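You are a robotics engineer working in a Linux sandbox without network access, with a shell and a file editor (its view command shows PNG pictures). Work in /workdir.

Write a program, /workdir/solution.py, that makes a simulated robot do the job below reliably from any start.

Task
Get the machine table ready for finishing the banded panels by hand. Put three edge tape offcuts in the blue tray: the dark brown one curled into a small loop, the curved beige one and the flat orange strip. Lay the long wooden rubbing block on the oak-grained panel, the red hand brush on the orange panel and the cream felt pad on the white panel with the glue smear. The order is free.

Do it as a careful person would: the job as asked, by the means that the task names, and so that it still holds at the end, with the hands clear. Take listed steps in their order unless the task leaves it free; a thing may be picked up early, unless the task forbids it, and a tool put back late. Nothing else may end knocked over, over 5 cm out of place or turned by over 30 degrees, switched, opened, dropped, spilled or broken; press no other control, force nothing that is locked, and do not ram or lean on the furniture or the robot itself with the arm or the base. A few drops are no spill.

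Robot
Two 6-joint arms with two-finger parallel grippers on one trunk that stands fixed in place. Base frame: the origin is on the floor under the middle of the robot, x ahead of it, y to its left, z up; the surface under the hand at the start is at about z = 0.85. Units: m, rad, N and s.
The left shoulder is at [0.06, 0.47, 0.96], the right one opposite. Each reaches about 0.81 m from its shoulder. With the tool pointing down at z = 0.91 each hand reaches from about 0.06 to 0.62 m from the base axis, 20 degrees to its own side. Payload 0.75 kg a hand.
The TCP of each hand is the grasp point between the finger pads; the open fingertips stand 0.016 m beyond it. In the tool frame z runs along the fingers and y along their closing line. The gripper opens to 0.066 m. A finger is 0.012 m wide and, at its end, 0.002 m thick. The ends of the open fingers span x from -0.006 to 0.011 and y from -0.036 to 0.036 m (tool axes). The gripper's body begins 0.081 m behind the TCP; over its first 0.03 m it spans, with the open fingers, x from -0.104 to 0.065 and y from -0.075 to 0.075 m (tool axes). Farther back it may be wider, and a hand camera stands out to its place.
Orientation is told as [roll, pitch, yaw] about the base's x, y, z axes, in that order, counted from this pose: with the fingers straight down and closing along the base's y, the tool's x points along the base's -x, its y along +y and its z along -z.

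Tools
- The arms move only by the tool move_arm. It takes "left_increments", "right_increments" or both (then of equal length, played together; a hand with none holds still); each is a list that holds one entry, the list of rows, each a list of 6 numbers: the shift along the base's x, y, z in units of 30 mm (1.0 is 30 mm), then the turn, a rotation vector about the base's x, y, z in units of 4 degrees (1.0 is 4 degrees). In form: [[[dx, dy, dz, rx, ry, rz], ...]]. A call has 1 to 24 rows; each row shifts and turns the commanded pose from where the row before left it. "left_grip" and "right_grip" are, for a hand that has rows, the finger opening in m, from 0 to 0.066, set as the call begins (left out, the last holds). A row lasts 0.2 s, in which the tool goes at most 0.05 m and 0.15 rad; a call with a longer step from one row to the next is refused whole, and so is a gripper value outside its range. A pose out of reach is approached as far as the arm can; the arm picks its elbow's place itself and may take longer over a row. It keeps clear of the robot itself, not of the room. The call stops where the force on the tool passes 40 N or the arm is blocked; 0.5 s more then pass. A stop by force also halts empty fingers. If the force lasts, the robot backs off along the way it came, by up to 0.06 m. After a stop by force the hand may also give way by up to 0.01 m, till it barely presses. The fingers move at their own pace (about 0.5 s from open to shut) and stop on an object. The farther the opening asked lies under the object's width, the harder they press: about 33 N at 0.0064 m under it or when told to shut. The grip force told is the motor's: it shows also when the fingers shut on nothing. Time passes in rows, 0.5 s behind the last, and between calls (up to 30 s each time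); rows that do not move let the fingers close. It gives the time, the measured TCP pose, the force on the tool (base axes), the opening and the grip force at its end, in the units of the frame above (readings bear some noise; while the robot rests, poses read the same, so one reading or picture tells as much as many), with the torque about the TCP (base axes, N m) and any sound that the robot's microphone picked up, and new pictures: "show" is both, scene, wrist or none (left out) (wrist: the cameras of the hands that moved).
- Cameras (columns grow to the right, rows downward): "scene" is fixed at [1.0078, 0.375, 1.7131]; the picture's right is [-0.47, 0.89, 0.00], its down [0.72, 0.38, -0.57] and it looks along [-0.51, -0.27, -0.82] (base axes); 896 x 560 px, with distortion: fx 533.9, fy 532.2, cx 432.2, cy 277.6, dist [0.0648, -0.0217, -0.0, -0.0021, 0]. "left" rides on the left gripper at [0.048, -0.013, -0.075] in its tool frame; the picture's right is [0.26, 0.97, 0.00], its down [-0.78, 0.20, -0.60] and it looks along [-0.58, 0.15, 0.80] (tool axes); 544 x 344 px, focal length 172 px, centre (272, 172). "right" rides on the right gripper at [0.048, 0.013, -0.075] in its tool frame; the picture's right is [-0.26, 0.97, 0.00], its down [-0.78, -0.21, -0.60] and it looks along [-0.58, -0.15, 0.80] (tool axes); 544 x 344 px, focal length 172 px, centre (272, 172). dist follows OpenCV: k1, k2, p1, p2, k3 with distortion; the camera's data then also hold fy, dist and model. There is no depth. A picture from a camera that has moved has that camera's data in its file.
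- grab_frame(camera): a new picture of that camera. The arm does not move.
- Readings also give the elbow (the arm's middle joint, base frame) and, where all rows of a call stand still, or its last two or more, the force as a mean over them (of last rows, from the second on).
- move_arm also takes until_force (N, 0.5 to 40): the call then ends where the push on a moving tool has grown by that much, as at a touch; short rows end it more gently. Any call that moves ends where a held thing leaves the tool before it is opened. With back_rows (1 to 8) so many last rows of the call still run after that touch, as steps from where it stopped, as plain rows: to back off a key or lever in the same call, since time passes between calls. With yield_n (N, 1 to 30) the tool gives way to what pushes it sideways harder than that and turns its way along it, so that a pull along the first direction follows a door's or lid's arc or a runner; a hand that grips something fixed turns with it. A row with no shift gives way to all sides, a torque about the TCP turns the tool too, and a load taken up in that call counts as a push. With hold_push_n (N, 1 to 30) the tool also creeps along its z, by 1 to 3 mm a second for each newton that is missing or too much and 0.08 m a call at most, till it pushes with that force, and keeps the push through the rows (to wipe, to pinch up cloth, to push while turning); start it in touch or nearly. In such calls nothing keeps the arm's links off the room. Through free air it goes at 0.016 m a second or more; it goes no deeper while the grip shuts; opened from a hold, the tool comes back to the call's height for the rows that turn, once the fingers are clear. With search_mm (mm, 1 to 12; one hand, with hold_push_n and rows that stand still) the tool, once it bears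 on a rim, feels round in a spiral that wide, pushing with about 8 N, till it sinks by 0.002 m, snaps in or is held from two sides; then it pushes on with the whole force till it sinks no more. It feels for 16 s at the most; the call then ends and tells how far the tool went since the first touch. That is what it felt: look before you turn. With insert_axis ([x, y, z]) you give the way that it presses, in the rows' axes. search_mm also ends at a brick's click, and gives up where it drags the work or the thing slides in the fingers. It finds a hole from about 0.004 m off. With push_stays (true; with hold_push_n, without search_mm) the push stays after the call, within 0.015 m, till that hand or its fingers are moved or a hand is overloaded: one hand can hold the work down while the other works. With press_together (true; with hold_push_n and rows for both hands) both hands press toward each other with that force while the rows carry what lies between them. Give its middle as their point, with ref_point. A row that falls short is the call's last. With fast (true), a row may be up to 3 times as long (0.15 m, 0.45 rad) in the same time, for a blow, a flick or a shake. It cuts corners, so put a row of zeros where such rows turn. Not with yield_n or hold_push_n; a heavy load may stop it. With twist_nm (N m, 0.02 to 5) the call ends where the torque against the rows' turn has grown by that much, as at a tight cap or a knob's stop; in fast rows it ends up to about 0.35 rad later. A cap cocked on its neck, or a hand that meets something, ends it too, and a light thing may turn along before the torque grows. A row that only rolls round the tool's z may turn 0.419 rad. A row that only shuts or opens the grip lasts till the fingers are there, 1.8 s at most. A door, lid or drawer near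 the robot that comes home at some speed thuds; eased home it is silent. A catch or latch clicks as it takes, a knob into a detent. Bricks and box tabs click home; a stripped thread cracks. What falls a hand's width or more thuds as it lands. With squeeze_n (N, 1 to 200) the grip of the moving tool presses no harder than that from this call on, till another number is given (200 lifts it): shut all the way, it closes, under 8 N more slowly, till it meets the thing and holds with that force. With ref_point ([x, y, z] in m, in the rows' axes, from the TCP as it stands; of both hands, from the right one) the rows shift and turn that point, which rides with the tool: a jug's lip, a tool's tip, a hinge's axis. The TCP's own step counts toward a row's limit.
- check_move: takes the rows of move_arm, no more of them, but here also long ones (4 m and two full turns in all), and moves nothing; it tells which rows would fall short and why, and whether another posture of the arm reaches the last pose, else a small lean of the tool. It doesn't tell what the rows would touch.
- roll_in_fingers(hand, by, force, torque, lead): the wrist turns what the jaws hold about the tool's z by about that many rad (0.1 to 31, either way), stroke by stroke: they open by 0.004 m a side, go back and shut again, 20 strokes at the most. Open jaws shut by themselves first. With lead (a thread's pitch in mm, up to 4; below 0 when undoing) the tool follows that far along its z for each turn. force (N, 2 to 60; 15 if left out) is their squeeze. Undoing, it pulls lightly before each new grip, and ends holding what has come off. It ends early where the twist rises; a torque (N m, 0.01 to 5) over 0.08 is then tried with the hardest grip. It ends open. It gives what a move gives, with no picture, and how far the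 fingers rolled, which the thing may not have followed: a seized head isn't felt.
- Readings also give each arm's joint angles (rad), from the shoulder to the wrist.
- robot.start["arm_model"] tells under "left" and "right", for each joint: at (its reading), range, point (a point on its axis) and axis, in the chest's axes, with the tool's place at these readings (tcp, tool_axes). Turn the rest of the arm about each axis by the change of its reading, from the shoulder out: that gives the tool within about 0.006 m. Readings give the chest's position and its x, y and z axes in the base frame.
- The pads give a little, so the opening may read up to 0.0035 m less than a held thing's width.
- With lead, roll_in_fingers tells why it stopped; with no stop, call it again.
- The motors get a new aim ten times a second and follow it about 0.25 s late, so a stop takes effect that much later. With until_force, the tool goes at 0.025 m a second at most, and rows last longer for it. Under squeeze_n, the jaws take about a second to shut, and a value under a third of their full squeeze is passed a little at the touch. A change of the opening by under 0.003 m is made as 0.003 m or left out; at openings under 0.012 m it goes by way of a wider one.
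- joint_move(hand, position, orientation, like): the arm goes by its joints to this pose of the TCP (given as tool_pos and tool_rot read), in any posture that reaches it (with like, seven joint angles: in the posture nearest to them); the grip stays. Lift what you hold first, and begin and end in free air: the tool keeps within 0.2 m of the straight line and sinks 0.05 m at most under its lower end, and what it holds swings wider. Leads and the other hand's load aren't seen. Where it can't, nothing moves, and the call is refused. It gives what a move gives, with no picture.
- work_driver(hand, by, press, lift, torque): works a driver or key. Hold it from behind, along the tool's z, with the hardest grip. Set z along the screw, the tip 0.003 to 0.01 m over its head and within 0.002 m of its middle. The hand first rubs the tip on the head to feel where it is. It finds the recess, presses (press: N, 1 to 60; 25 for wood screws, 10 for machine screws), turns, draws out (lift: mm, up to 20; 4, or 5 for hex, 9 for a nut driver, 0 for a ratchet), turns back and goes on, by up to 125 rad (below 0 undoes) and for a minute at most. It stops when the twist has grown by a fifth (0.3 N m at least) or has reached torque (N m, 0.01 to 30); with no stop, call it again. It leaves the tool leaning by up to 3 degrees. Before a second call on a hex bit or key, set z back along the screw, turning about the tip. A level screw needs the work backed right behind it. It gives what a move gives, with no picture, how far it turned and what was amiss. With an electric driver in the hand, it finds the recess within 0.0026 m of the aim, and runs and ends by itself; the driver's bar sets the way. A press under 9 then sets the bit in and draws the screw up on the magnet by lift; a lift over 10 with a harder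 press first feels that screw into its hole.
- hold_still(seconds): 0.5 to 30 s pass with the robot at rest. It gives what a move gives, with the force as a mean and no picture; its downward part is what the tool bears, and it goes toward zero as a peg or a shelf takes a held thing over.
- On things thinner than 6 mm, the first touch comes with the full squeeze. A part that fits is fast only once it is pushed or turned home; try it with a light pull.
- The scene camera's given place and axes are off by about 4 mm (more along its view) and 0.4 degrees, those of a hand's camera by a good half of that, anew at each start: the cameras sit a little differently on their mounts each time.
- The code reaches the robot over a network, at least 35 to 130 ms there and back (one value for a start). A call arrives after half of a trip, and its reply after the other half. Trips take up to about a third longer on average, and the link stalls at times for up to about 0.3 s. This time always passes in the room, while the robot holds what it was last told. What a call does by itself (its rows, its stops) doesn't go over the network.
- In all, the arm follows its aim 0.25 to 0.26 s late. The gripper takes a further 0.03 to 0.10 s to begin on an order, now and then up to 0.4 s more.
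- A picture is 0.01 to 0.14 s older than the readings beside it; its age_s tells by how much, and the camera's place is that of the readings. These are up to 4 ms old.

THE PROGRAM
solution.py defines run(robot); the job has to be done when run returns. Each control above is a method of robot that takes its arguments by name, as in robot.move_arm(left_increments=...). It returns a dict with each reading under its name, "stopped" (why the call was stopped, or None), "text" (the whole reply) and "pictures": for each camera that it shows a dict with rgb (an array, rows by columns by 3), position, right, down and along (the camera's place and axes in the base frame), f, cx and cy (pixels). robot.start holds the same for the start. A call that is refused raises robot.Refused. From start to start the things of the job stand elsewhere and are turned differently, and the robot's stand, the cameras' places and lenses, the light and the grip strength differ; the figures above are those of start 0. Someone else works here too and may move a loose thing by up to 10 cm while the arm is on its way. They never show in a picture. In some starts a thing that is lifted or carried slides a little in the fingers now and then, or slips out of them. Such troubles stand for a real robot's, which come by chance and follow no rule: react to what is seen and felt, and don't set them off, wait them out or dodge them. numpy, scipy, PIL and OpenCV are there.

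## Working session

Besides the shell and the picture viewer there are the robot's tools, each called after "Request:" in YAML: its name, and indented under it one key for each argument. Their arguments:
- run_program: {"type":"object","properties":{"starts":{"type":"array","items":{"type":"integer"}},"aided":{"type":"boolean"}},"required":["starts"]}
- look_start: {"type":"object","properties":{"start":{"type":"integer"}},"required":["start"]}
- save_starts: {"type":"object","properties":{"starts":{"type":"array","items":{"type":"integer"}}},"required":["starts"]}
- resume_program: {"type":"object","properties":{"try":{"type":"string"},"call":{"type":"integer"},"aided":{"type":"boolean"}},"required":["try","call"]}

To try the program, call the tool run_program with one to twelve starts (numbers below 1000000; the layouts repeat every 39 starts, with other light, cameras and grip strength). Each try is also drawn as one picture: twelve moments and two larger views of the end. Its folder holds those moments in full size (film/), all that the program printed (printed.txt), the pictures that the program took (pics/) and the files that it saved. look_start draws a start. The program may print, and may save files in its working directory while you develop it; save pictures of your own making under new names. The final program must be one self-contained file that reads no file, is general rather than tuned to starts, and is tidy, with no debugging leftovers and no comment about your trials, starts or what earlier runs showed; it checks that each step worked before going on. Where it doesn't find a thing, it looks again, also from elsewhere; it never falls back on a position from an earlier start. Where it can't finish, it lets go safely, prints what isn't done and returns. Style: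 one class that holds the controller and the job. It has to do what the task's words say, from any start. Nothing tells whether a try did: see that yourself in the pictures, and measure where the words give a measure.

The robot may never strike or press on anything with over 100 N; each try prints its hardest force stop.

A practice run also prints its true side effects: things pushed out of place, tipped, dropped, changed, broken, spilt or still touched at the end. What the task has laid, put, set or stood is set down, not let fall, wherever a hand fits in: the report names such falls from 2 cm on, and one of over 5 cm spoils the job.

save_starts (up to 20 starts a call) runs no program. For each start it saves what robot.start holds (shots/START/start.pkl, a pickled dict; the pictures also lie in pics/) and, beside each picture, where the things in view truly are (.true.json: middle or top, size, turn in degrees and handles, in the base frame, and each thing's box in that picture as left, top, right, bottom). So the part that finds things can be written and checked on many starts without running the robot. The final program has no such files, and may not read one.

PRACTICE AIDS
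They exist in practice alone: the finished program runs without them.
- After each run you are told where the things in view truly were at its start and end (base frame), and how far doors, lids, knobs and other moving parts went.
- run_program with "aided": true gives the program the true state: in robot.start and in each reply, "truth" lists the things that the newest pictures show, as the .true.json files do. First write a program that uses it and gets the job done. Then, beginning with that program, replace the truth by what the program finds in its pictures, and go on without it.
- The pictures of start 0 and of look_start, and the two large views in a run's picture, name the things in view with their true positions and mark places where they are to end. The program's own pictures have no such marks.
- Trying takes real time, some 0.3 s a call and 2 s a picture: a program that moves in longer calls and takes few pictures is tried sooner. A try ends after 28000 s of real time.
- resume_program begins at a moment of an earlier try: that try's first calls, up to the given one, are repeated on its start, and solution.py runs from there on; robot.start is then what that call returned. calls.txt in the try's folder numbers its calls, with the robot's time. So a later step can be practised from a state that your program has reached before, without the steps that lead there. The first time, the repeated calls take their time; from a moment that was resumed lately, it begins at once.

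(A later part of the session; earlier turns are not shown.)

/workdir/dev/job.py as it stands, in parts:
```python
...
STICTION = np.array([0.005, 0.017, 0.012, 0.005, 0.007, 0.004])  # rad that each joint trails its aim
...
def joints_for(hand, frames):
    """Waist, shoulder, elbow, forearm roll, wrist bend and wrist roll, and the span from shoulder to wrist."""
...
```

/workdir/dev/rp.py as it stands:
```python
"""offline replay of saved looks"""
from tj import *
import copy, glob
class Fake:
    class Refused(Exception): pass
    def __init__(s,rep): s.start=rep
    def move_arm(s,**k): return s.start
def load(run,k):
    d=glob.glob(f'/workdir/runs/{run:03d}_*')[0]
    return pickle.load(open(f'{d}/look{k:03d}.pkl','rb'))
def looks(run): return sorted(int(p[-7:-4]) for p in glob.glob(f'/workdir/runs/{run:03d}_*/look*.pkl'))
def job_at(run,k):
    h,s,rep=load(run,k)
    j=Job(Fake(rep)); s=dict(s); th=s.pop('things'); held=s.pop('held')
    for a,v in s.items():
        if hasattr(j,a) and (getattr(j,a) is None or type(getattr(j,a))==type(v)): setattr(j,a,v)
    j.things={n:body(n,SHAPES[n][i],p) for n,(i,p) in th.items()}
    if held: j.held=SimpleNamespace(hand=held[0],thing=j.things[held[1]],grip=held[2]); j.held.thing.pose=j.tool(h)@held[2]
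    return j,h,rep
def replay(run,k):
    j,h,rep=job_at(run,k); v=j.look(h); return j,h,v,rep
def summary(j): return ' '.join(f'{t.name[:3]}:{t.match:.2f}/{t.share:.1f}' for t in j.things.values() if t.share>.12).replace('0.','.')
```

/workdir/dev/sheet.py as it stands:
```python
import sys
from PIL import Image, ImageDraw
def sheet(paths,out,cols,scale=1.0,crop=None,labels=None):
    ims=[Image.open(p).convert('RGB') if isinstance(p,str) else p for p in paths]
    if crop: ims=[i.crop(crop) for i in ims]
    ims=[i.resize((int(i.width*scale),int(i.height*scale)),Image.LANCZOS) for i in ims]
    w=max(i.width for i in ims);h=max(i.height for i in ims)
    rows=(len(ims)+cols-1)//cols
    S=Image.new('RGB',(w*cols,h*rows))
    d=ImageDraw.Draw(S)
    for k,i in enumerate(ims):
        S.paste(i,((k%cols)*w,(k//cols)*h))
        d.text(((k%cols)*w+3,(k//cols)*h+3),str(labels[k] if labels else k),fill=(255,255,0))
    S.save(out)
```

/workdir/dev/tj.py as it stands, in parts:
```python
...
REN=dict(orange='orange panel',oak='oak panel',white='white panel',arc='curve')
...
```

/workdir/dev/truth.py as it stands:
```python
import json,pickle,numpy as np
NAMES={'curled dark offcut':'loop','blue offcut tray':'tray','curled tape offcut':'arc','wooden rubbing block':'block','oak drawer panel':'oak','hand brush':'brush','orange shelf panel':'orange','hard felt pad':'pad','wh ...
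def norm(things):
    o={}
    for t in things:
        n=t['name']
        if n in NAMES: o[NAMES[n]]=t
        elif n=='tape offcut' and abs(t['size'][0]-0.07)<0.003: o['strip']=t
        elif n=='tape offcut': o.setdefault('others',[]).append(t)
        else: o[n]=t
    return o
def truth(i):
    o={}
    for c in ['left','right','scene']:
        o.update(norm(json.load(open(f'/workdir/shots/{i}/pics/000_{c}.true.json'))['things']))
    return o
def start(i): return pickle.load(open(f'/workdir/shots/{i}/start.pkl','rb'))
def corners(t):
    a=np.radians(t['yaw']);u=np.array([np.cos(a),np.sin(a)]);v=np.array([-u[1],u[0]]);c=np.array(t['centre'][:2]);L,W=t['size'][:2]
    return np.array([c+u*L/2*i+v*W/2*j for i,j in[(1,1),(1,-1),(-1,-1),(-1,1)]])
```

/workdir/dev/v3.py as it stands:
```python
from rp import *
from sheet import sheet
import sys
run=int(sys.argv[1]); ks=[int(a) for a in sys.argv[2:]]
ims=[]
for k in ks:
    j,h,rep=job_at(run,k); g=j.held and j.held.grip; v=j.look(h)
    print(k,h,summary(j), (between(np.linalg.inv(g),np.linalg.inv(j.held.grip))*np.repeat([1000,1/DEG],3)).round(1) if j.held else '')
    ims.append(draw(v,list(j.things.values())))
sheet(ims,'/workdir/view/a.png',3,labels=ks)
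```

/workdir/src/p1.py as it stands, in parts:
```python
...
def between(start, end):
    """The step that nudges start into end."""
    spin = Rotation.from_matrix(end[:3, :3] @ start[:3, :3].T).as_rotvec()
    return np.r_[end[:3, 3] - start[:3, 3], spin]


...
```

```bash
cd /workdir; grep -n "closed\|PLAN\|RECOVER\|real time\|force" runs/013_start0/log.txt | cut -c1-170 | head -70
```

```text
6:PLAN brush c9 cost 1.1 (0.6) left at [25.4 -0.0] tilt 25 open 0.06 
11:    closed 0.0357 33.2
15:    force [29.3, -16.7, -0.6] c 25 span 0.564
18:    force [28.8, -16.0, 0.5] c 27 span 0.557
20:    force [27.8, -15.6, 0.1] c 28 span 0.557
24:    force [-27.6, 15.9, -11.9] c 33 span 0.599
25:    force [-26.6, 16.9, -13.3] c 34 span 0.600
29:PLAN block c35 cost 1.5 (0.8) right at [43.9 0.0] tilt 15 open 0.058 
36:    closed 0.0313 33.0
48:PLAN pad c71 cost 0.6 (0.3) right at [3.3 0.0] tilt -0 open 0.066 
55:    closed 0.045 7.0
56:RECOVER c 89 None the fingers shut beside the pad
62:PLAN pad c97 cost 0.7 (0.3) right at [2.6 0.0] tilt 5 open 0.066 
69:    closed 0.0459 6.2
70:RECOVER c 115 None the fingers shut beside the pad
76:PLAN pad c123 cost 0.7 (0.3) right at [2.6 0.0] tilt 5 open 0.066 
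83:    closed 0.045 6.9
84:RECOVER c 141 None the fingers shut beside the pad
90:PLAN pad c149 cost 0.7 (0.4) right at [1.9 0.0] tilt 10 open 0.066 
97:    closed 0.045 7.0
98:RECOVER c 167 None the fingers shut beside the pad
104:PLAN pad c175 cost 0.8 (0.5) right at [1.1 0.0] tilt 15 open 0.066 
111:    closed 0.045 7.1
112:RECOVER c 193 None the fingers shut beside the pad
118:PLAN pad c201 cost 0.9 (0.5) right at [-11.7 0.0] tilt -0 open 0.066 
123:    closed 0.0459 5.9
124:RECOVER c 214 None the fingers shut beside the pad
130:PLAN pad c222 cost 0.9 (0.5) right at [-11.7 0.0] tilt -0 open 0.066 
137:    closed 0.0459 5.5
138:RECOVER c 240 None the fingers shut beside the pad
144:PLAN pad c248 cost 0.9 (0.6) right at [-12.4 0.0] tilt 5 open 0.066 
151:    closed 0.0459 5.9
152:RECOVER c 266 None the fingers shut beside the pad
158:PLAN pad c274 cost 1.1 (0.6) right at [-20.3 0.0] tilt -15 open 0.066 
165:    closed 0.0453 6.9
166:RECOVER c 293 None the fingers shut beside the pad
172:PLAN pad c302 cost 2.2 (1.8) right at [-13.9 0.0] tilt 15 open 0.066 
173:PLAN strip c302 cost 1.1 (0.1) right at [-19.3 0.0] tilt -0 open 0.04 [('[405.3 -205.6]', 180), ('[235.0 -250.0]', 180)]
178:    closed 0.0214 1.2
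187:PLAN pad c326 cost 2.2 (1.8) right at [-13.9 0.0] tilt 15 open 0.066 
188:PLAN strip c326 cost 0.3 (0.0) right at [23.7 0.0] tilt -0 open 0.04 
193:    closed 0.0217 9.4
206:PLAN pad c357 cost 2.2 (1.9) right at [-13.9 0.0] tilt 15 open 0.066 
207:PLAN curve c357 cost 1.4 (0.5) right at [13.5 11.0] tilt 15 open 0.022 
214:    closed 0.0019 32.8
224:    force [23.0, 23.2, 4.3] c 391 span 0.585
230:PLAN pad c393 cost 2.2 (1.9) right at [-13.9 0.0] tilt 15 open 0.066 
231:PLAN loop c393 cost 0.7 (0.2) left at [5.3 24.7] tilt -15 open 0.022 
236:    closed 0.0043 32.7
240:    force [-20.0, 24.0, -5.4] c 412 span 0.577
243:    force [-20.1, 22.5, -3.9] c 416 span 0.572
247:    force [-22.0, 28.2, -4.1] c 420 span 0.593
251:RECOVER c 426 None the loop is not seen where it was laid
252:    force [23.1, -28.9, 6.6] c 429 span 0.601
262:PLAN pad c436 cost 2.2 (1.8) right at [-13.9 0.0] tilt 15 open 0.066 
270:    closed 0.0456 6.7
271:RECOVER c 454 None the fingers shut beside the pad
281:PLAN pad c462 cost 2.3 (1.8) right at [-20.3 0.0] tilt -15 open 0.066 
288:    closed 0.0456 6.3
289:RECOVER c 481 None the fingers shut beside the pad
299:PLAN pad c491 cost 2.3 (1.8) right at [-20.3 0.0] tilt -15 open 0.066 
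306:    closed 0.0459 6.4
307:RECOVER c 510 None the fingers shut beside the pad
314:real time 1095 cpu 50
```

```bash
cd /workdir/dev; cat > m1.py <<'E'
from tj import *
import sys,glob
M=pickle.load(open(glob.glob(f'/workdir/runs/{int(sys.argv[1]):03d}_*')[0]+'/moves.pkl','rb'))
np.set_printoptions(precision=1,suppress=True,linewidth=220)
for m in M:
    if int(sys.argv[2])<=m['c']<=int(sys.argv[3]):
        h=m['hand']; qa=joints_for(h,m['after'])[0]; qb=joints_for(h,m['before'])[0]
        if m['goal'] is None: print(m['c'],'raw',len(m['rows']),m['options'],'moved',(qa-qb)*1000,m['F'],m['w']); continue
        qg=joints_for(h,m['goal'])[0]
        print(m['c'],h[0],len(m['rows']),'want',(qg-qb)*1000,'miss',(qa-qg)*1000,'lead',m['lead']*1000,'xyz',between(m['goal'],m['after'])[:3]*1000,m['F'])
E
python3 m1.py 13 44 58; python3 m1.py 13 72 84
```

```text
44 r 1 want [ -6.8  10.9 -13.   12.5  -1.8  -1.7] miss [ -2.1   7.5 -11.5   4.9  -2.3   0.9] lead [ -5.  17. -12.   5.  -7.  -4.] xyz [1.9 3.4 0.6] [-5.8, -9.6, 0.0]
45 raw 1 {'show': 'wrist'} moved [-1.5  0.4 -2.1  3.7  0.1 -4.1] [-6.9, -7.7, -0.2] 0.058
46 r 1 want [ -0.7 -10.    6.7  -2.4  10.1 -12.7] miss [-3.1 -7.9 12.6 -0.5  5.  -2.7] lead [ -5. -17.  12.  -5.   7.  -4.] xyz [-1.7 -5.  -1. ] [6.7, 12.1, -3.1]
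47 r 1 want [  3.1   7.9 -12.6   0.5  -5.    2.7] miss [ -0.1   7.  -11.3   0.    0.3  -4. ] lead [  5.   17.  -12.   -0.9  -7.    4. ] xyz [1.9 3.  0.9] [-4.6, -9.2, 0.4]
48 r 1 want [ 0.1 -7.  11.3 -0.  -0.3  4. ] miss [ 7.2 -5.7 10.1 -6.1 -3.1 10.9] lead [  5.  -17.   12.   -1.1  -7.    4. ] xyz [-2.3 -1.  -0.7] [7.4, 10.6, -1.9]
49 r 1 want [ -7.2   5.7 -10.1   6.1   3.1 -10.9] miss [-5.6  4.3 -6.6  5.3  3.5 -3.5] lead [ -5.  17. -12.   5.   7.  -4.] xyz [1.4 0.3 0.2] [-6.6, -8.3, -3.1]
50 raw 1 {'show': 'wrist'} moved [-1.5  2.1 -4.4  2.8  3.  -1.9] [-6.3, -8.1, -2.2] 0.058
51 r 4 want [   7.5   79.5   70.8  -48.6 -139.6   70.8] miss [ 5.4 -7.9 15.4 -7.8 -5.2  3.9] lead [ 5. 17. 12. -5. -7.  4.] xyz [-2.7 -2.7 -1. ] [2.1, 1.0, 7.0]
52 r 1 want [ -5.4   7.9 -15.4   7.8   5.2  -3.9] miss [-1.4  4.8 -9.8  1.5  3.1  0.1] lead [ -5.  17. -12.   5.   7.  -4.] xyz [1.7 2.  0.9] [-6.8, -9.4, 0.2]
53 r 1 want [ 1.4 -4.8  9.8 -1.5 -3.1 -0.1] miss [ 3.3 -4.1  5.  -3.2  1.6 -4. ] lead [  5. -17.  12.  -5.  -7.  -4.] xyz [-1.3 -1.1  0.2] [7.4, 10.5, -2.7]
54 r 1 want [-3.3  4.1 -5.   3.2 -1.6  4. ] miss [-3.6  1.9 -7.7  9.4 -2.1  3.7] lead [ -5.  16. -12.   5.  -7.   4.] xyz [1.2 2.4 1. ] [-7.4, -7.9, 2.2]
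55 raw 4 {} moved [-0.8  0.9 -1.6  1.6 -5.4  1.8] [-4.0, -4.4, 2.8] 0.0313
56 r 3 want [  0.  -64.5 -45.1  32.2 103.  -49.5] miss [-0.  -0.1  1.2 -2.5 11.7 -3.2] lead [ -5. -17. -12.   5.   7.  -4.] xyz [-0.7 -2.7 -0.3] [-0.8, 0.7, -11.7]
57 raw 1 {'show': 'wrist'} moved [ 1.  -2.3 -0.9 -1.7  3.1  3.2] [-0.2, 1.9, -10.7] 0.0313
58 r 19 want [ -523.9   785.9 -1352.5   420.5   432.6 -1818.6] miss [ -8.3  33.1 -23.9  25.8  24.  -11.5] lead [ -5.  17. -12.   5.   7.  -4.] xyz [ -0.5   0.  -11.7] [-24.6, -12.5, -6.3]
72 r 12 want [ 432.4 -534.1  848.  -132.5  -87.3  -48.4] miss [ -6.  -15.9   2.2   2.8   0.5 -10.9] lead [  5. -17.  12.  -5.  -7.  -4.] xyz [ 0.9 -1.9  5.9] [10.8, 12.2, 2.0]
73 r 1 want [ 6.  15.9 -2.2 -2.8 -0.5 10.9] miss [ 1.  -3.3 -1.8 -2.   0.6  4.2] lead [ 5.  17.  -5.6 -5.  -7.   4. ] xyz [0.2 0.3 1.9] [-8.9, -12.1, -2.6]
74 raw 1 {'show': 'wrist'} moved [ 0.3  1.1 -0.9  0.  -0.2  0.3] [-9.0, -11.8, -2.8] 0.066
75 r 6 want [  -1.3   66.3  145.8  -30.5 -223.8    8.7] miss [-6.5 -5.1  9.   6.5  3.  -8.5] lead [-5. 17. 12. -5. -7.  4.] xyz [-1.  -3.5 -0.3] [1.6, 1.7, 5.8]
76 r 1 want [ 6.5  5.1 -9.  -6.5 -3.   8.5] miss [  6.5   4.4 -12.1  -3.1   2.7   2.5] lead [  5.  17. -12.  -5.  -7.   4.] xyz [0.3 3.8 1.5] [-8.0, -11.9, -0.2]
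77 r 1 want [-6.5 -4.4 12.1  3.1 -2.7 -2.5] miss [-0.1  4.9  3.8  1.9  1.2  1.8] lead [ -5. -17.  12.   5.  -7.  -4.] xyz [-1.4 -1.2 -3. ] [9.8, 13.9, -2.4]
78 r 1 want [ 0.1 -4.9 -3.8 -1.9 -1.2 -1.8] miss [-4.2 -2.3 -6.5  0.3 -4.  -3.3] lead [ -4.3 -17.  -12.   -5.   -7.   -4. ] xyz [3.1 1.3 2.7] [-0.7, 1.4, -7.7]
79 raw 1 {'show': 'wrist'} moved [-0.1 -1.4 -1.1 -0.4 -0.2 -0.1] [-0.3, 0.9, -7.4] 0.066
80 r 1 want [ 2.2  6.   3.6  5.5  9.  -7. ] miss [ 1.8 -3.3 12.6  6.2  3.3  1.2] lead [ 5. 17. 12.  5.  7. -4.] xyz [-4.3 -2.4 -2. ] [1.8, 1.4, 3.5]
81 r 1 want [ -1.8   3.3 -12.6  -6.2  -3.3  -1.2] miss [-1.3  2.3 -7.5 -7.1 -0.8 -1.5] lead [ -5.  17. -12.  -5.  -7.  -4.] xyz [3.  0.8 1.1] [-9.4, -9.9, 0.4]
82 r 1 want [ 1.3 -2.3  7.5  7.1  0.8  1.5] miss [ 3.5  2.   8.   4.9 -3.4  7.5] lead [ 5.  -1.2 12.   5.  -0.5  4. ] xyz [-3.1 -0.1 -3. ] [6.5, 7.2, 0.7]
83 r 1 want [-3.5 -2.  -8.  -4.9  3.4 -7.5] miss [ -4.5  -0.8  -8.6  -2.1   8.2 -10.7] lead [ -5. -17. -12.  -5.   7.  -4.] xyz [ 2.5 -0.5  2.7] [0.5, 0.2, -8.0]
84 raw 1 {'show': 'wrist'} moved [ 0.3 -2.6  0.9 -1.2 -1.8 -0.3] [1.2, 1.8, -6.5] 0.066
```

```bash
cd /workdir/dev; cat > m2.py <<'E'
from tj import *
import sys,glob
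np.set_printoptions(precision=1,suppress=True,linewidth=220)
for run in sys.argv[1:]:
  M=pickle.load(open(glob.glob(f'/workdir/runs/{int(run):03d}_*')[0]+'/moves.pkl','rb'))
  for h in ('left','right'):
    D=[[] for _ in range(6)]; prev=None; S=[]
    for m in M:
        if m['hand']!=h: continue
        S.append((joints_for(h,m['after'])[1],np.linalg.norm(m['F'])))
        if m['goal'] is None: continue
        qa,qb,qg=(joints_for(h,m[k])[0] for k in ('after','before','goal'))
        if prev is not None and len(m['rows'])<=3 and abs(qg-qb).max()<.04:
            for i in range(6):
                if prev[i]*m['lead'][i]<0 and abs(prev[i])>.99*STICTION[i] and abs(m['lead'][i])>.99*STICTION[i]:
                    D[i].append(STICTION[i]-np.sign(m['lead'][i])*(qa-qg)[i]/2)
        prev=m['lead']
    print(run,h,' | '.join(f'{len(d)}:'+str(np.percentile(d,[15,50,85])*1000) if d else '-' for d in D))
    S=np.array(S); print('   span->maxF',[(round(a,3),int(S[(S[:,0]>=a)&(S[:,0]<a+.02),1].max(initial=0))) for a in np.arange(.45,.61,.02).tolist()])
E
python3 m2.py 13; sed -n '173,262p' ../runs/013_start0/log.txt | grep -v "settle\|load true\|force" | cut -c1-200
```

```text
13 left 10:[2.5 3.6 4.8] | 6:[17.5 19.2 21.1] | 12:[ 8.   9.7 11.6] | 17:[0.9 3.  5.5] | 11:[3.2 4.6 6.4] | 12:[0.8 2.4 4.2]
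   span->maxF [(0.45, 19), (0.47, 20), (0.49, 0), (0.51, 0), (0.53, 0), (0.55, 33), (0.57, 31), (0.59, 37)]
13 right 123:[2.1 3.3 4.3] | 35:[12.6 15.5 18.9] | 158:[5.4 7.2 9.5] | 130:[0.8 2.9 4.5] | 129:[2.2 4.5 6.4] | 130:[-0.4  2.2  4.3]
   span->maxF [(0.45, 20), (0.47, 20), (0.49, 21), (0.51, 22), (0.53, 24), (0.55, 28), (0.57, 32), (0.59, 0)]
PLAN strip c302 cost 1.1 (0.1) right at [-19.3 0.0] tilt -0 open 0.04 [('[405.3 -205.6]', 180), ('[235.0 -250.0]', 180)]
  #81 c305 r t425 z0.965 err[-4.0 2.5 -1.1][3.0 -0.4 -0.4] d6.3 tra:.79/.2 oak:1.00/.4 whi:.98/.6 blo:.84/.3 str:1.00/1.0
  #82 c309 r t430 z0.882 err[-4.3 2.7 -0.7][3.1 -0.6 -0.8] d0.5 oak:.96/.3 whi:.97/.2 str:1.00/1.0
    closed 0.0214 1.2
  #83 c317 r t440 z0.866 err[-4.5 3.1 -0.6][2.8 -0.6 -1.3] d0.5 dgrip[1.0 -2.0 0.7][-3.0 1.5 1.1] w0.0208 blo:.96/.2 str:.90/.8
  #84 c319 r t444 z0.866 err[-5.2 2.8 -0.9][2.7 -0.1 -1.4] d0.8 dgrip[-0.3 -1.5 -0.0][-1.7 -2.1 7.6] w0.0211 oak:.99/.2 str:.95/.9
  #85 c321 r t446 z0.866 err[-5.3 3.3 -0.6][3.1 0.0 -1.5] d0.7 dgrip[1.3 -0.7 0.0][-1.9 2.9 3.3] w0.0211 oak:1.00/.3 blo:1.00/.2 str:1.00/.8
  #86 c325 r t451 z0.913 err[0.7 3.3 -0.2][3.0 0.3 -1.0] d6.0 oak:.99/.4 whi:.86/.2 blo:.95/.5 str:1.00/1.0
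  #87 c326 scene edge 0.2220 0.0 tra:.98/1.0 ora:.92/1.0 oak:.93/1.0 whi:.98/1.0 bru:.95/1.0 blo:.90/1.0 pad:.75/.9 str:.93/1.0 loo:.93/1.0 cur:.94/1.0
PLAN pad c326 cost 2.2 (1.8) right at [-13.9 0.0] tilt 15 open 0.066 
PLAN strip c326 cost 0.3 (0.0) right at [23.7 0.0] tilt -0 open 0.04 
  #88 c329 r t456 z0.978 err[-4.5 3.9 -0.9][3.4 0.8 -0.8] d5.2 oak:1.00/.3 whi:.97/.5 str:1.00/1.0 cur:.95/.3
  #89 c333 r t461 z0.883 err[-4.5 3.9 -1.4][3.1 0.4 -1.4] d0.5 oak:1.00/.3 whi:.96/.5 str:1.00/1.0
    closed 0.0217 9.4
  #90 c340 r t468 z0.890 err[-4.9 3.3 -2.7][2.1 0.5 -1.2] d1.5 dgrip[0.3 -0.5 -0.7][-0.2 15.5 0.5] w0.0217 whi:.95/.4 str:1.00/.4
LAY strip c 340
  #91 c343 r t474 z0.936 err[-6.4 5.4 0.4][3.1 0.6 -0.4] d4.0 dgrip[0.1 -0.1 -1.1][0.2 2.6 -0.1] w0.0217 tra:.77/.5 blo:1.00/.3 pad:.80/.5 str:1.00/.4
  #92 c348 r t479 z0.889 err[-7.1 6.1 0.1][2.7 0.7 -0.6] d1.1 dgrip[-0.8 -0.1 -0.7][0.0 -0.1 -0.3] w0.0217 tra:.79/.4 blo:.90/.3 pad:.74/.4 str:.94/.4<8>
  #93 c356 r t487 z0.927 err[-7.5 5.0 0.5][3.1 0.5 -0.3] d1.2 tra:.82/.5 oak:.97/.2 blo:1.00/.4 pad:.82/.4 str:1.00/1.0
    find pad near  False 
  #94 c357 scene edge 0.2220 0.0 tra:.93/1.0 ora:.92/1.0 oak:.93/1.0 whi:.97/1.0 bru:.95/1.0 blo:.87/1.0 pad:.46/.9 str:.87/.8 loo:.96/1.0 cur:.95/1.0
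PLAN pad c357 cost 2.2 (1.9) right at [-13.9 0.0] tilt 15 open 0.066 
PLAN curve c357 cost 1.4 (0.5) right at [13.5 11.0] tilt 15 open 0.022 
  #95 c360 r t495 z0.981 err[-11.1 4.1 4.2][3.6 0.8 -0.6] d5.2 tra:.96/.5 str:1.00/.3 loo:.96/.5 cur:.87/.8
  #96 c365 r t500 z0.910 err[-11.4 2.7 6.7][2.8 1.5 -0.6] d2.8 tra:.91/.2 loo:.95/.6 cur:.91/.9
  #97 c370 r t505 z0.908 err[-11.9 3.4 7.6][2.8 1.8 -1.3] d1.3 tra:.90/.2 loo:.97/.6 cur:.90/.9
    closed 0.0019 32.8
  #98 c376 r t512 z0.897 err[-13.0 2.9 6.3][2.3 1.4 -1.0] d1.8 dgrip[-2.5 -0.2 -0.1][-1.2 1.5 2.8] w0.0015 tra:.89/.2 cur:.91/.4
LAY curve c 376
  #99 c379 r t517 z0.932 err[-4.6 5.3 3.7][3.4 -0.3 -1.0] d9.1 dgrip[-1.5 -0.4 -2.1][0.4 1.7 1.8] w0.0015 tra:.96/.1 oak:.97/.3 blo:1.00/.2 str:.99/1.0 cur:.87/.4
  #100 c384 r t522 z0.891 err[-4.4 5.2 3.2][3.7 -0.3 -1.8] d0.5 dgrip[-1.7 -0.0 1.6][1.1 -3.9 1.3] w0.0015 tra:.93/.2 str:1.00/.7 cur:.97/.4
    find curve near  False 
  #101 c392 r t530 z0.946 err[-4.1 4.5 4.6][3.5 0.1 -0.8] d1.6 tra:1.00/.2 oak:1.00/.4 str:.97/.9 cur:.48/.8
    find pad near  False 
    find curve near  False 
  #102 c393 scene edge 0.2230 0.2 tra:.84/1.0 ora:.92/1.0 oak:.97/1.0 whi:.98/1.0 bru:.97/1.0 blo:.84/1.0 pad:.18/.9 str:.76/.7 loo:.95/1.0 cur:.34/.7
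PLAN pad c393 cost 2.2 (1.9) right at [-13.9 0.0] tilt 15 open 0.066 
PLAN loop c393 cost 0.7 (0.2) left at [5.3 24.7] tilt -15 open 0.022 
  #103 c399 l t547 z0.971 err[-2.9 5.1 -2.9][1.5 -1.4 -2.8] d4.8 tra:1.00/.2 str:.88/.4 loo:.76/.8 cur:.83/.2
  #104 c404 l t552 z0.899 err[-2.6 5.9 -2.2][1.5 -0.6 -4.3] d1.2 loo:.68/.7
    closed 0.0043 32.7
  #105 c411 l t560 z0.905 err[-1.2 6.9 0.3][3.4 -2.0 -4.7] d3.1 dgrip[-1.8 -0.3 -1.7][0.4 -1.1 1.6] w0.0043 tra:.72/.2 loo:.84/.5
LAY loop c 411
  #106 c414 l t565 z0.933 err[-3.1 2.1 -4.2][1.5 -1.9 -2.2] d6.9 dgrip[-0.2 0.7 2.1][0.7 2.4 -1.7] w0.0043 tra:.95/.3 pad:.70/.2 str:.91/.5 loo:.55/.5 cur:.60/.5
  #107 c419 l t570 z0.891 err[-3.9 3.0 -4.7][1.8 -2.6 -2.7] d1.3 dgrip[-2.3 -1.0 1.0][-0.1 -12.7 0.9] w0.0043 tra:1.00/.2 str:.92/.5 loo:.62/.6 cur:.64/.4
    find loop near  False 
  #108 c426 l t578 z0.943 err[-5.2 2.5 -4.3][2.6 -4.5 -2.0] d1.5 tra:.98/.3 str:.94/.8 loo:.33/.9 cur:.79/.7
RECOVER c 426 None the loop is not seen where it was laid
SURVEY
    find loop near  False 
    find curve near  False 
  #109 c433 scene edge 0.2220 0.0 tra:.98/1.0 ora:.92/1.0 oak:.93/1.0 whi:.99/1.0 bru:.97/1.0 blo:.89/1.0 pad:.73/.9 str:.57/.7 loo:.43/.9 cur:.48/.7
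  #110 c434 l t591 z1.074 err[-7.6 5.8 -5.4][3.3 -0.7 -1.5] d4.2 tra:.92/.3 ora:.88/.7 oak:.88/.1 bru:1.00/1.0 pad:.88/.3
  #111 c435 r t592 z1.068 err[-2.3 2.3 4.0][2.2 -2.3 -0.8] d3.0 tra:.89/.2 oak:.98/.6 whi:1.00/.8 blo:.94/1.0 pad:.79/1.0
    find loop near  False 
    find curve near  False 
  #112 c436 scene edge 0.2230 0.0 tra:.99/1.0 ora:.92/1.0 oak:.93/1.0 whi:.99/1.0 bru:.95/1.0 blo:.90/1.0 pad:.73/.9 str:.60/.7 loo:.48/.9 cur:.47/.7
PLAN pad c436 cost 2.2 (1.8) right at [-13.9 0.0] tilt 15 open 0.066 
```

```bash
cd /workdir/dev; cat > tr.py <<'E'
"""true movements of things between looks"""
from rp import *
import sys, truth
run=int(sys.argv[1]); last={}
for k in looks(run):
    h,s,rep=load(run,k); T=truth.norm(rep.get('truth') or [])
    held=s['held'][1] if s['held'] else None
    for n,t in T.items():
        if n=='others': continue
        c=np.array(t['centre']); name=REN.get(n,n)
        if n in last and name!=held:
            d=np.linalg.norm(c-last[n][0]); dy=(t['yaw']-last[n][1]+90)%180-90
            if (d>.0025 or abs(dy)>2) and not last[n][3]: print(f'#{last[n][2]}->#{k} {n} moved {np.round((c-last[n][0])*1000)} yaw {dy:.0f} tilt {t.get("tilt")} (held {held})')
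        last[n]=(c,t['yaw'],k,name==held)
E
export OMP_NUM_THREADS=1; python3 tr.py 13;  python3 v3.py 13 91 92 99 100 101 106 107 108 97 >/dev/null; python3 m1.py 13 380 392
```

```text
380 r 4 want [  5.7  24.5  90.5  -4.3 -57.  -24.2] miss [ -1.6 -13.4  28.4   1.8 -13.8  -2.1] lead [ 5. 17. 12. -5. -7. -4.] xyz [-1.5 -2.4 -0.9] [-9.4, -9.0, 1.5]
381 r 1 want [  1.6  13.4 -28.4  -1.8  13.8   2.1] miss [ -1.1  -1.3 -11.3   0.5   7.2   1.4] lead [  5.  17. -12.  -5.   7.   4.] xyz [1.3 0.6 4.3] [-18.8, -18.9, -1.8]
382 r 1 want [ 1.1  1.3 11.3 -0.5 -7.2 -1.4] miss [ 0.1  3.5  2.4 -0.7  1.6 -1.1] lead [ 5. 17. 12. -5. -7. -4.] xyz [-0.7 -0.8 -2.8] [3.6, 3.4, 5.7]
383 r 1 want [-0.1 -3.5 -2.4  0.7 -1.6  1.1] miss [  1.2   5.3 -12.9   1.5  -2.5   5.9] lead [  4.1 -10.9  -7.1   0.5  -7.    4. ] xyz [1.5 2.9 1.2] [-5.3, -6.6, -5.6]
384 raw 1 {'show': 'wrist'} moved [ 0.1  0.9 -3.5  0.7  0.4  0.3] [-5.9, -6.7, -5.3] 0.0015
385 r 2 want [-26.9 -18.7  87.7  72.6 -69.5 -90.4] miss [-2.1 -1.2 16.2 -0.2 -3.4 -0.4] lead [ -5. -17.  12.   5.  -7.  -4.] xyz [-1.4 -3.1 -4.4] [20.3, 19.6, -0.4]
386 r 1 want [  2.1   1.2 -16.2   0.2   3.4   0.4] miss [  2.9  -1.6 -16.8   2.7  14.4  -0.8] lead [  5.   -7.5 -12.    5.    7.   -1. ] xyz [-0.7  2.6  6.1] [-7.5, -8.4, -5.4]
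387 r 1 want [ -2.9   1.6  16.8  -2.7 -14.4   0.8] miss [ -5.4  -3.7  17.2  -1.3 -12.6  -5.1] lead [-5.   5.6 12.  -5.  -7.   4. ] xyz [ 1.5 -3.4 -3.1] [8.3, 6.9, 3.2]
388 r 1 want [  5.4   3.7 -17.2   1.3  12.6   5.1] miss [  4.8   0.2 -10.1   0.7   6.3   4.1] lead [  5.  17. -12.   5.   7.   4.] xyz [-1.3  2.9  3. ] [-18.5, -17.9, -2.4]
389 raw 3 {} moved [ 1.7  0.2 -0.   0.6  0.5  0.5] [-4.4, -3.3, 2.3] 0.0136
390 r 6 want [   0.   -21.7 -183.6   -6.7  202.4   35.2] miss [  0.3  24.8 -27.4  -5.2  10.5  -1.7] lead [  5.   -2.5 -12.   -5.    7.    4. ] xyz [ 2.3  1.1 -6. ] [-7.1, -6.5, -7.1]
391 r 1 want [ -0.3 -24.8  27.4   5.2 -10.5   1.7] miss [ 0.2  3.6  3.7  6.9 -2.6  3.2] lead [  2.7 -17.   12.    5.   -7.    4. ] xyz [-1.2  0.9 -3. ] [23.0, 23.2, 4.3]
392 raw 1 {'show': 'wrist'} moved [ 0.5 -3.1  4.1 -1.9 -3.3  4.4] [18.0, 17.2, 0.5] 0.0136Traceback (most recent call last):
  File "/workdir/dev/tr.py", line 14, in <module>
    last[n]=(c,t['yaw'],k,name==held)
               ~^^^^^^^
KeyError: 'yaw'
```

View /workdir/view/a.png

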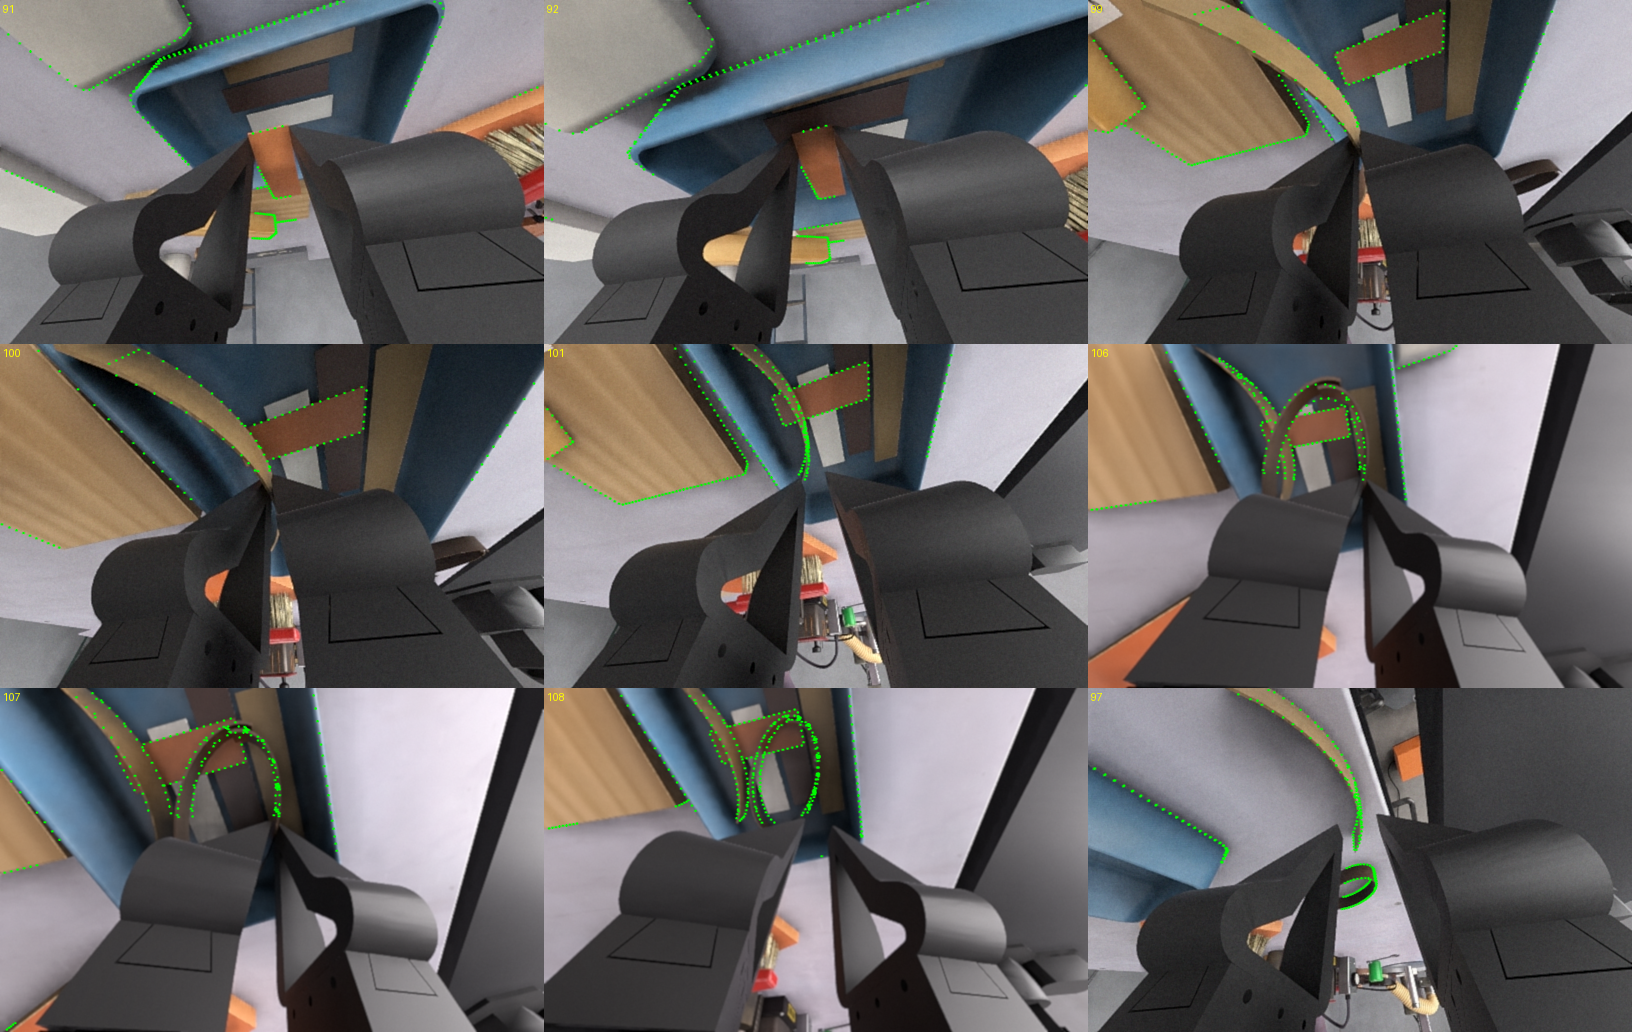

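```bash
cd /workdir/dev; sed -i "s/t\['yaw'\]/t.get('yaw',0)/g" tr.py; export OMP_NUM_THREADS=1; python3 tr.py 13 | grep -v "pad moved"; cat > v2.py <<'E'
from rp import *
from sheet import sheet
ims=[]
for k,box,c in [(108,(130,0,300,170),'brown'),(107,(120,0,310,190),'brown'),(101,(150,0,320,170),'beige')]:
    j,h,v,rep=replay(13,k)
    x0,y0,x1,y1=box
    def im(a): return Image.fromarray(np.uint8(np.clip(a[y0:y1,x0:x1],0,255))).resize((300,300),Image.BICUBIC)
    ims+=[im(v.rgb*1.6),im(128+v.tint[...,0]*400),im(128+v.tint[...,1]*400),im(255+v.tint[...,2]*120),im(v.colours[c]*255)]
sheet(ims,'/workdir/view/a.png',5)
E
python3 v2.py
```

```text
#76->#78 tray moved [5. 3. 0.] yaw 3 tilt 0 (held None)
```

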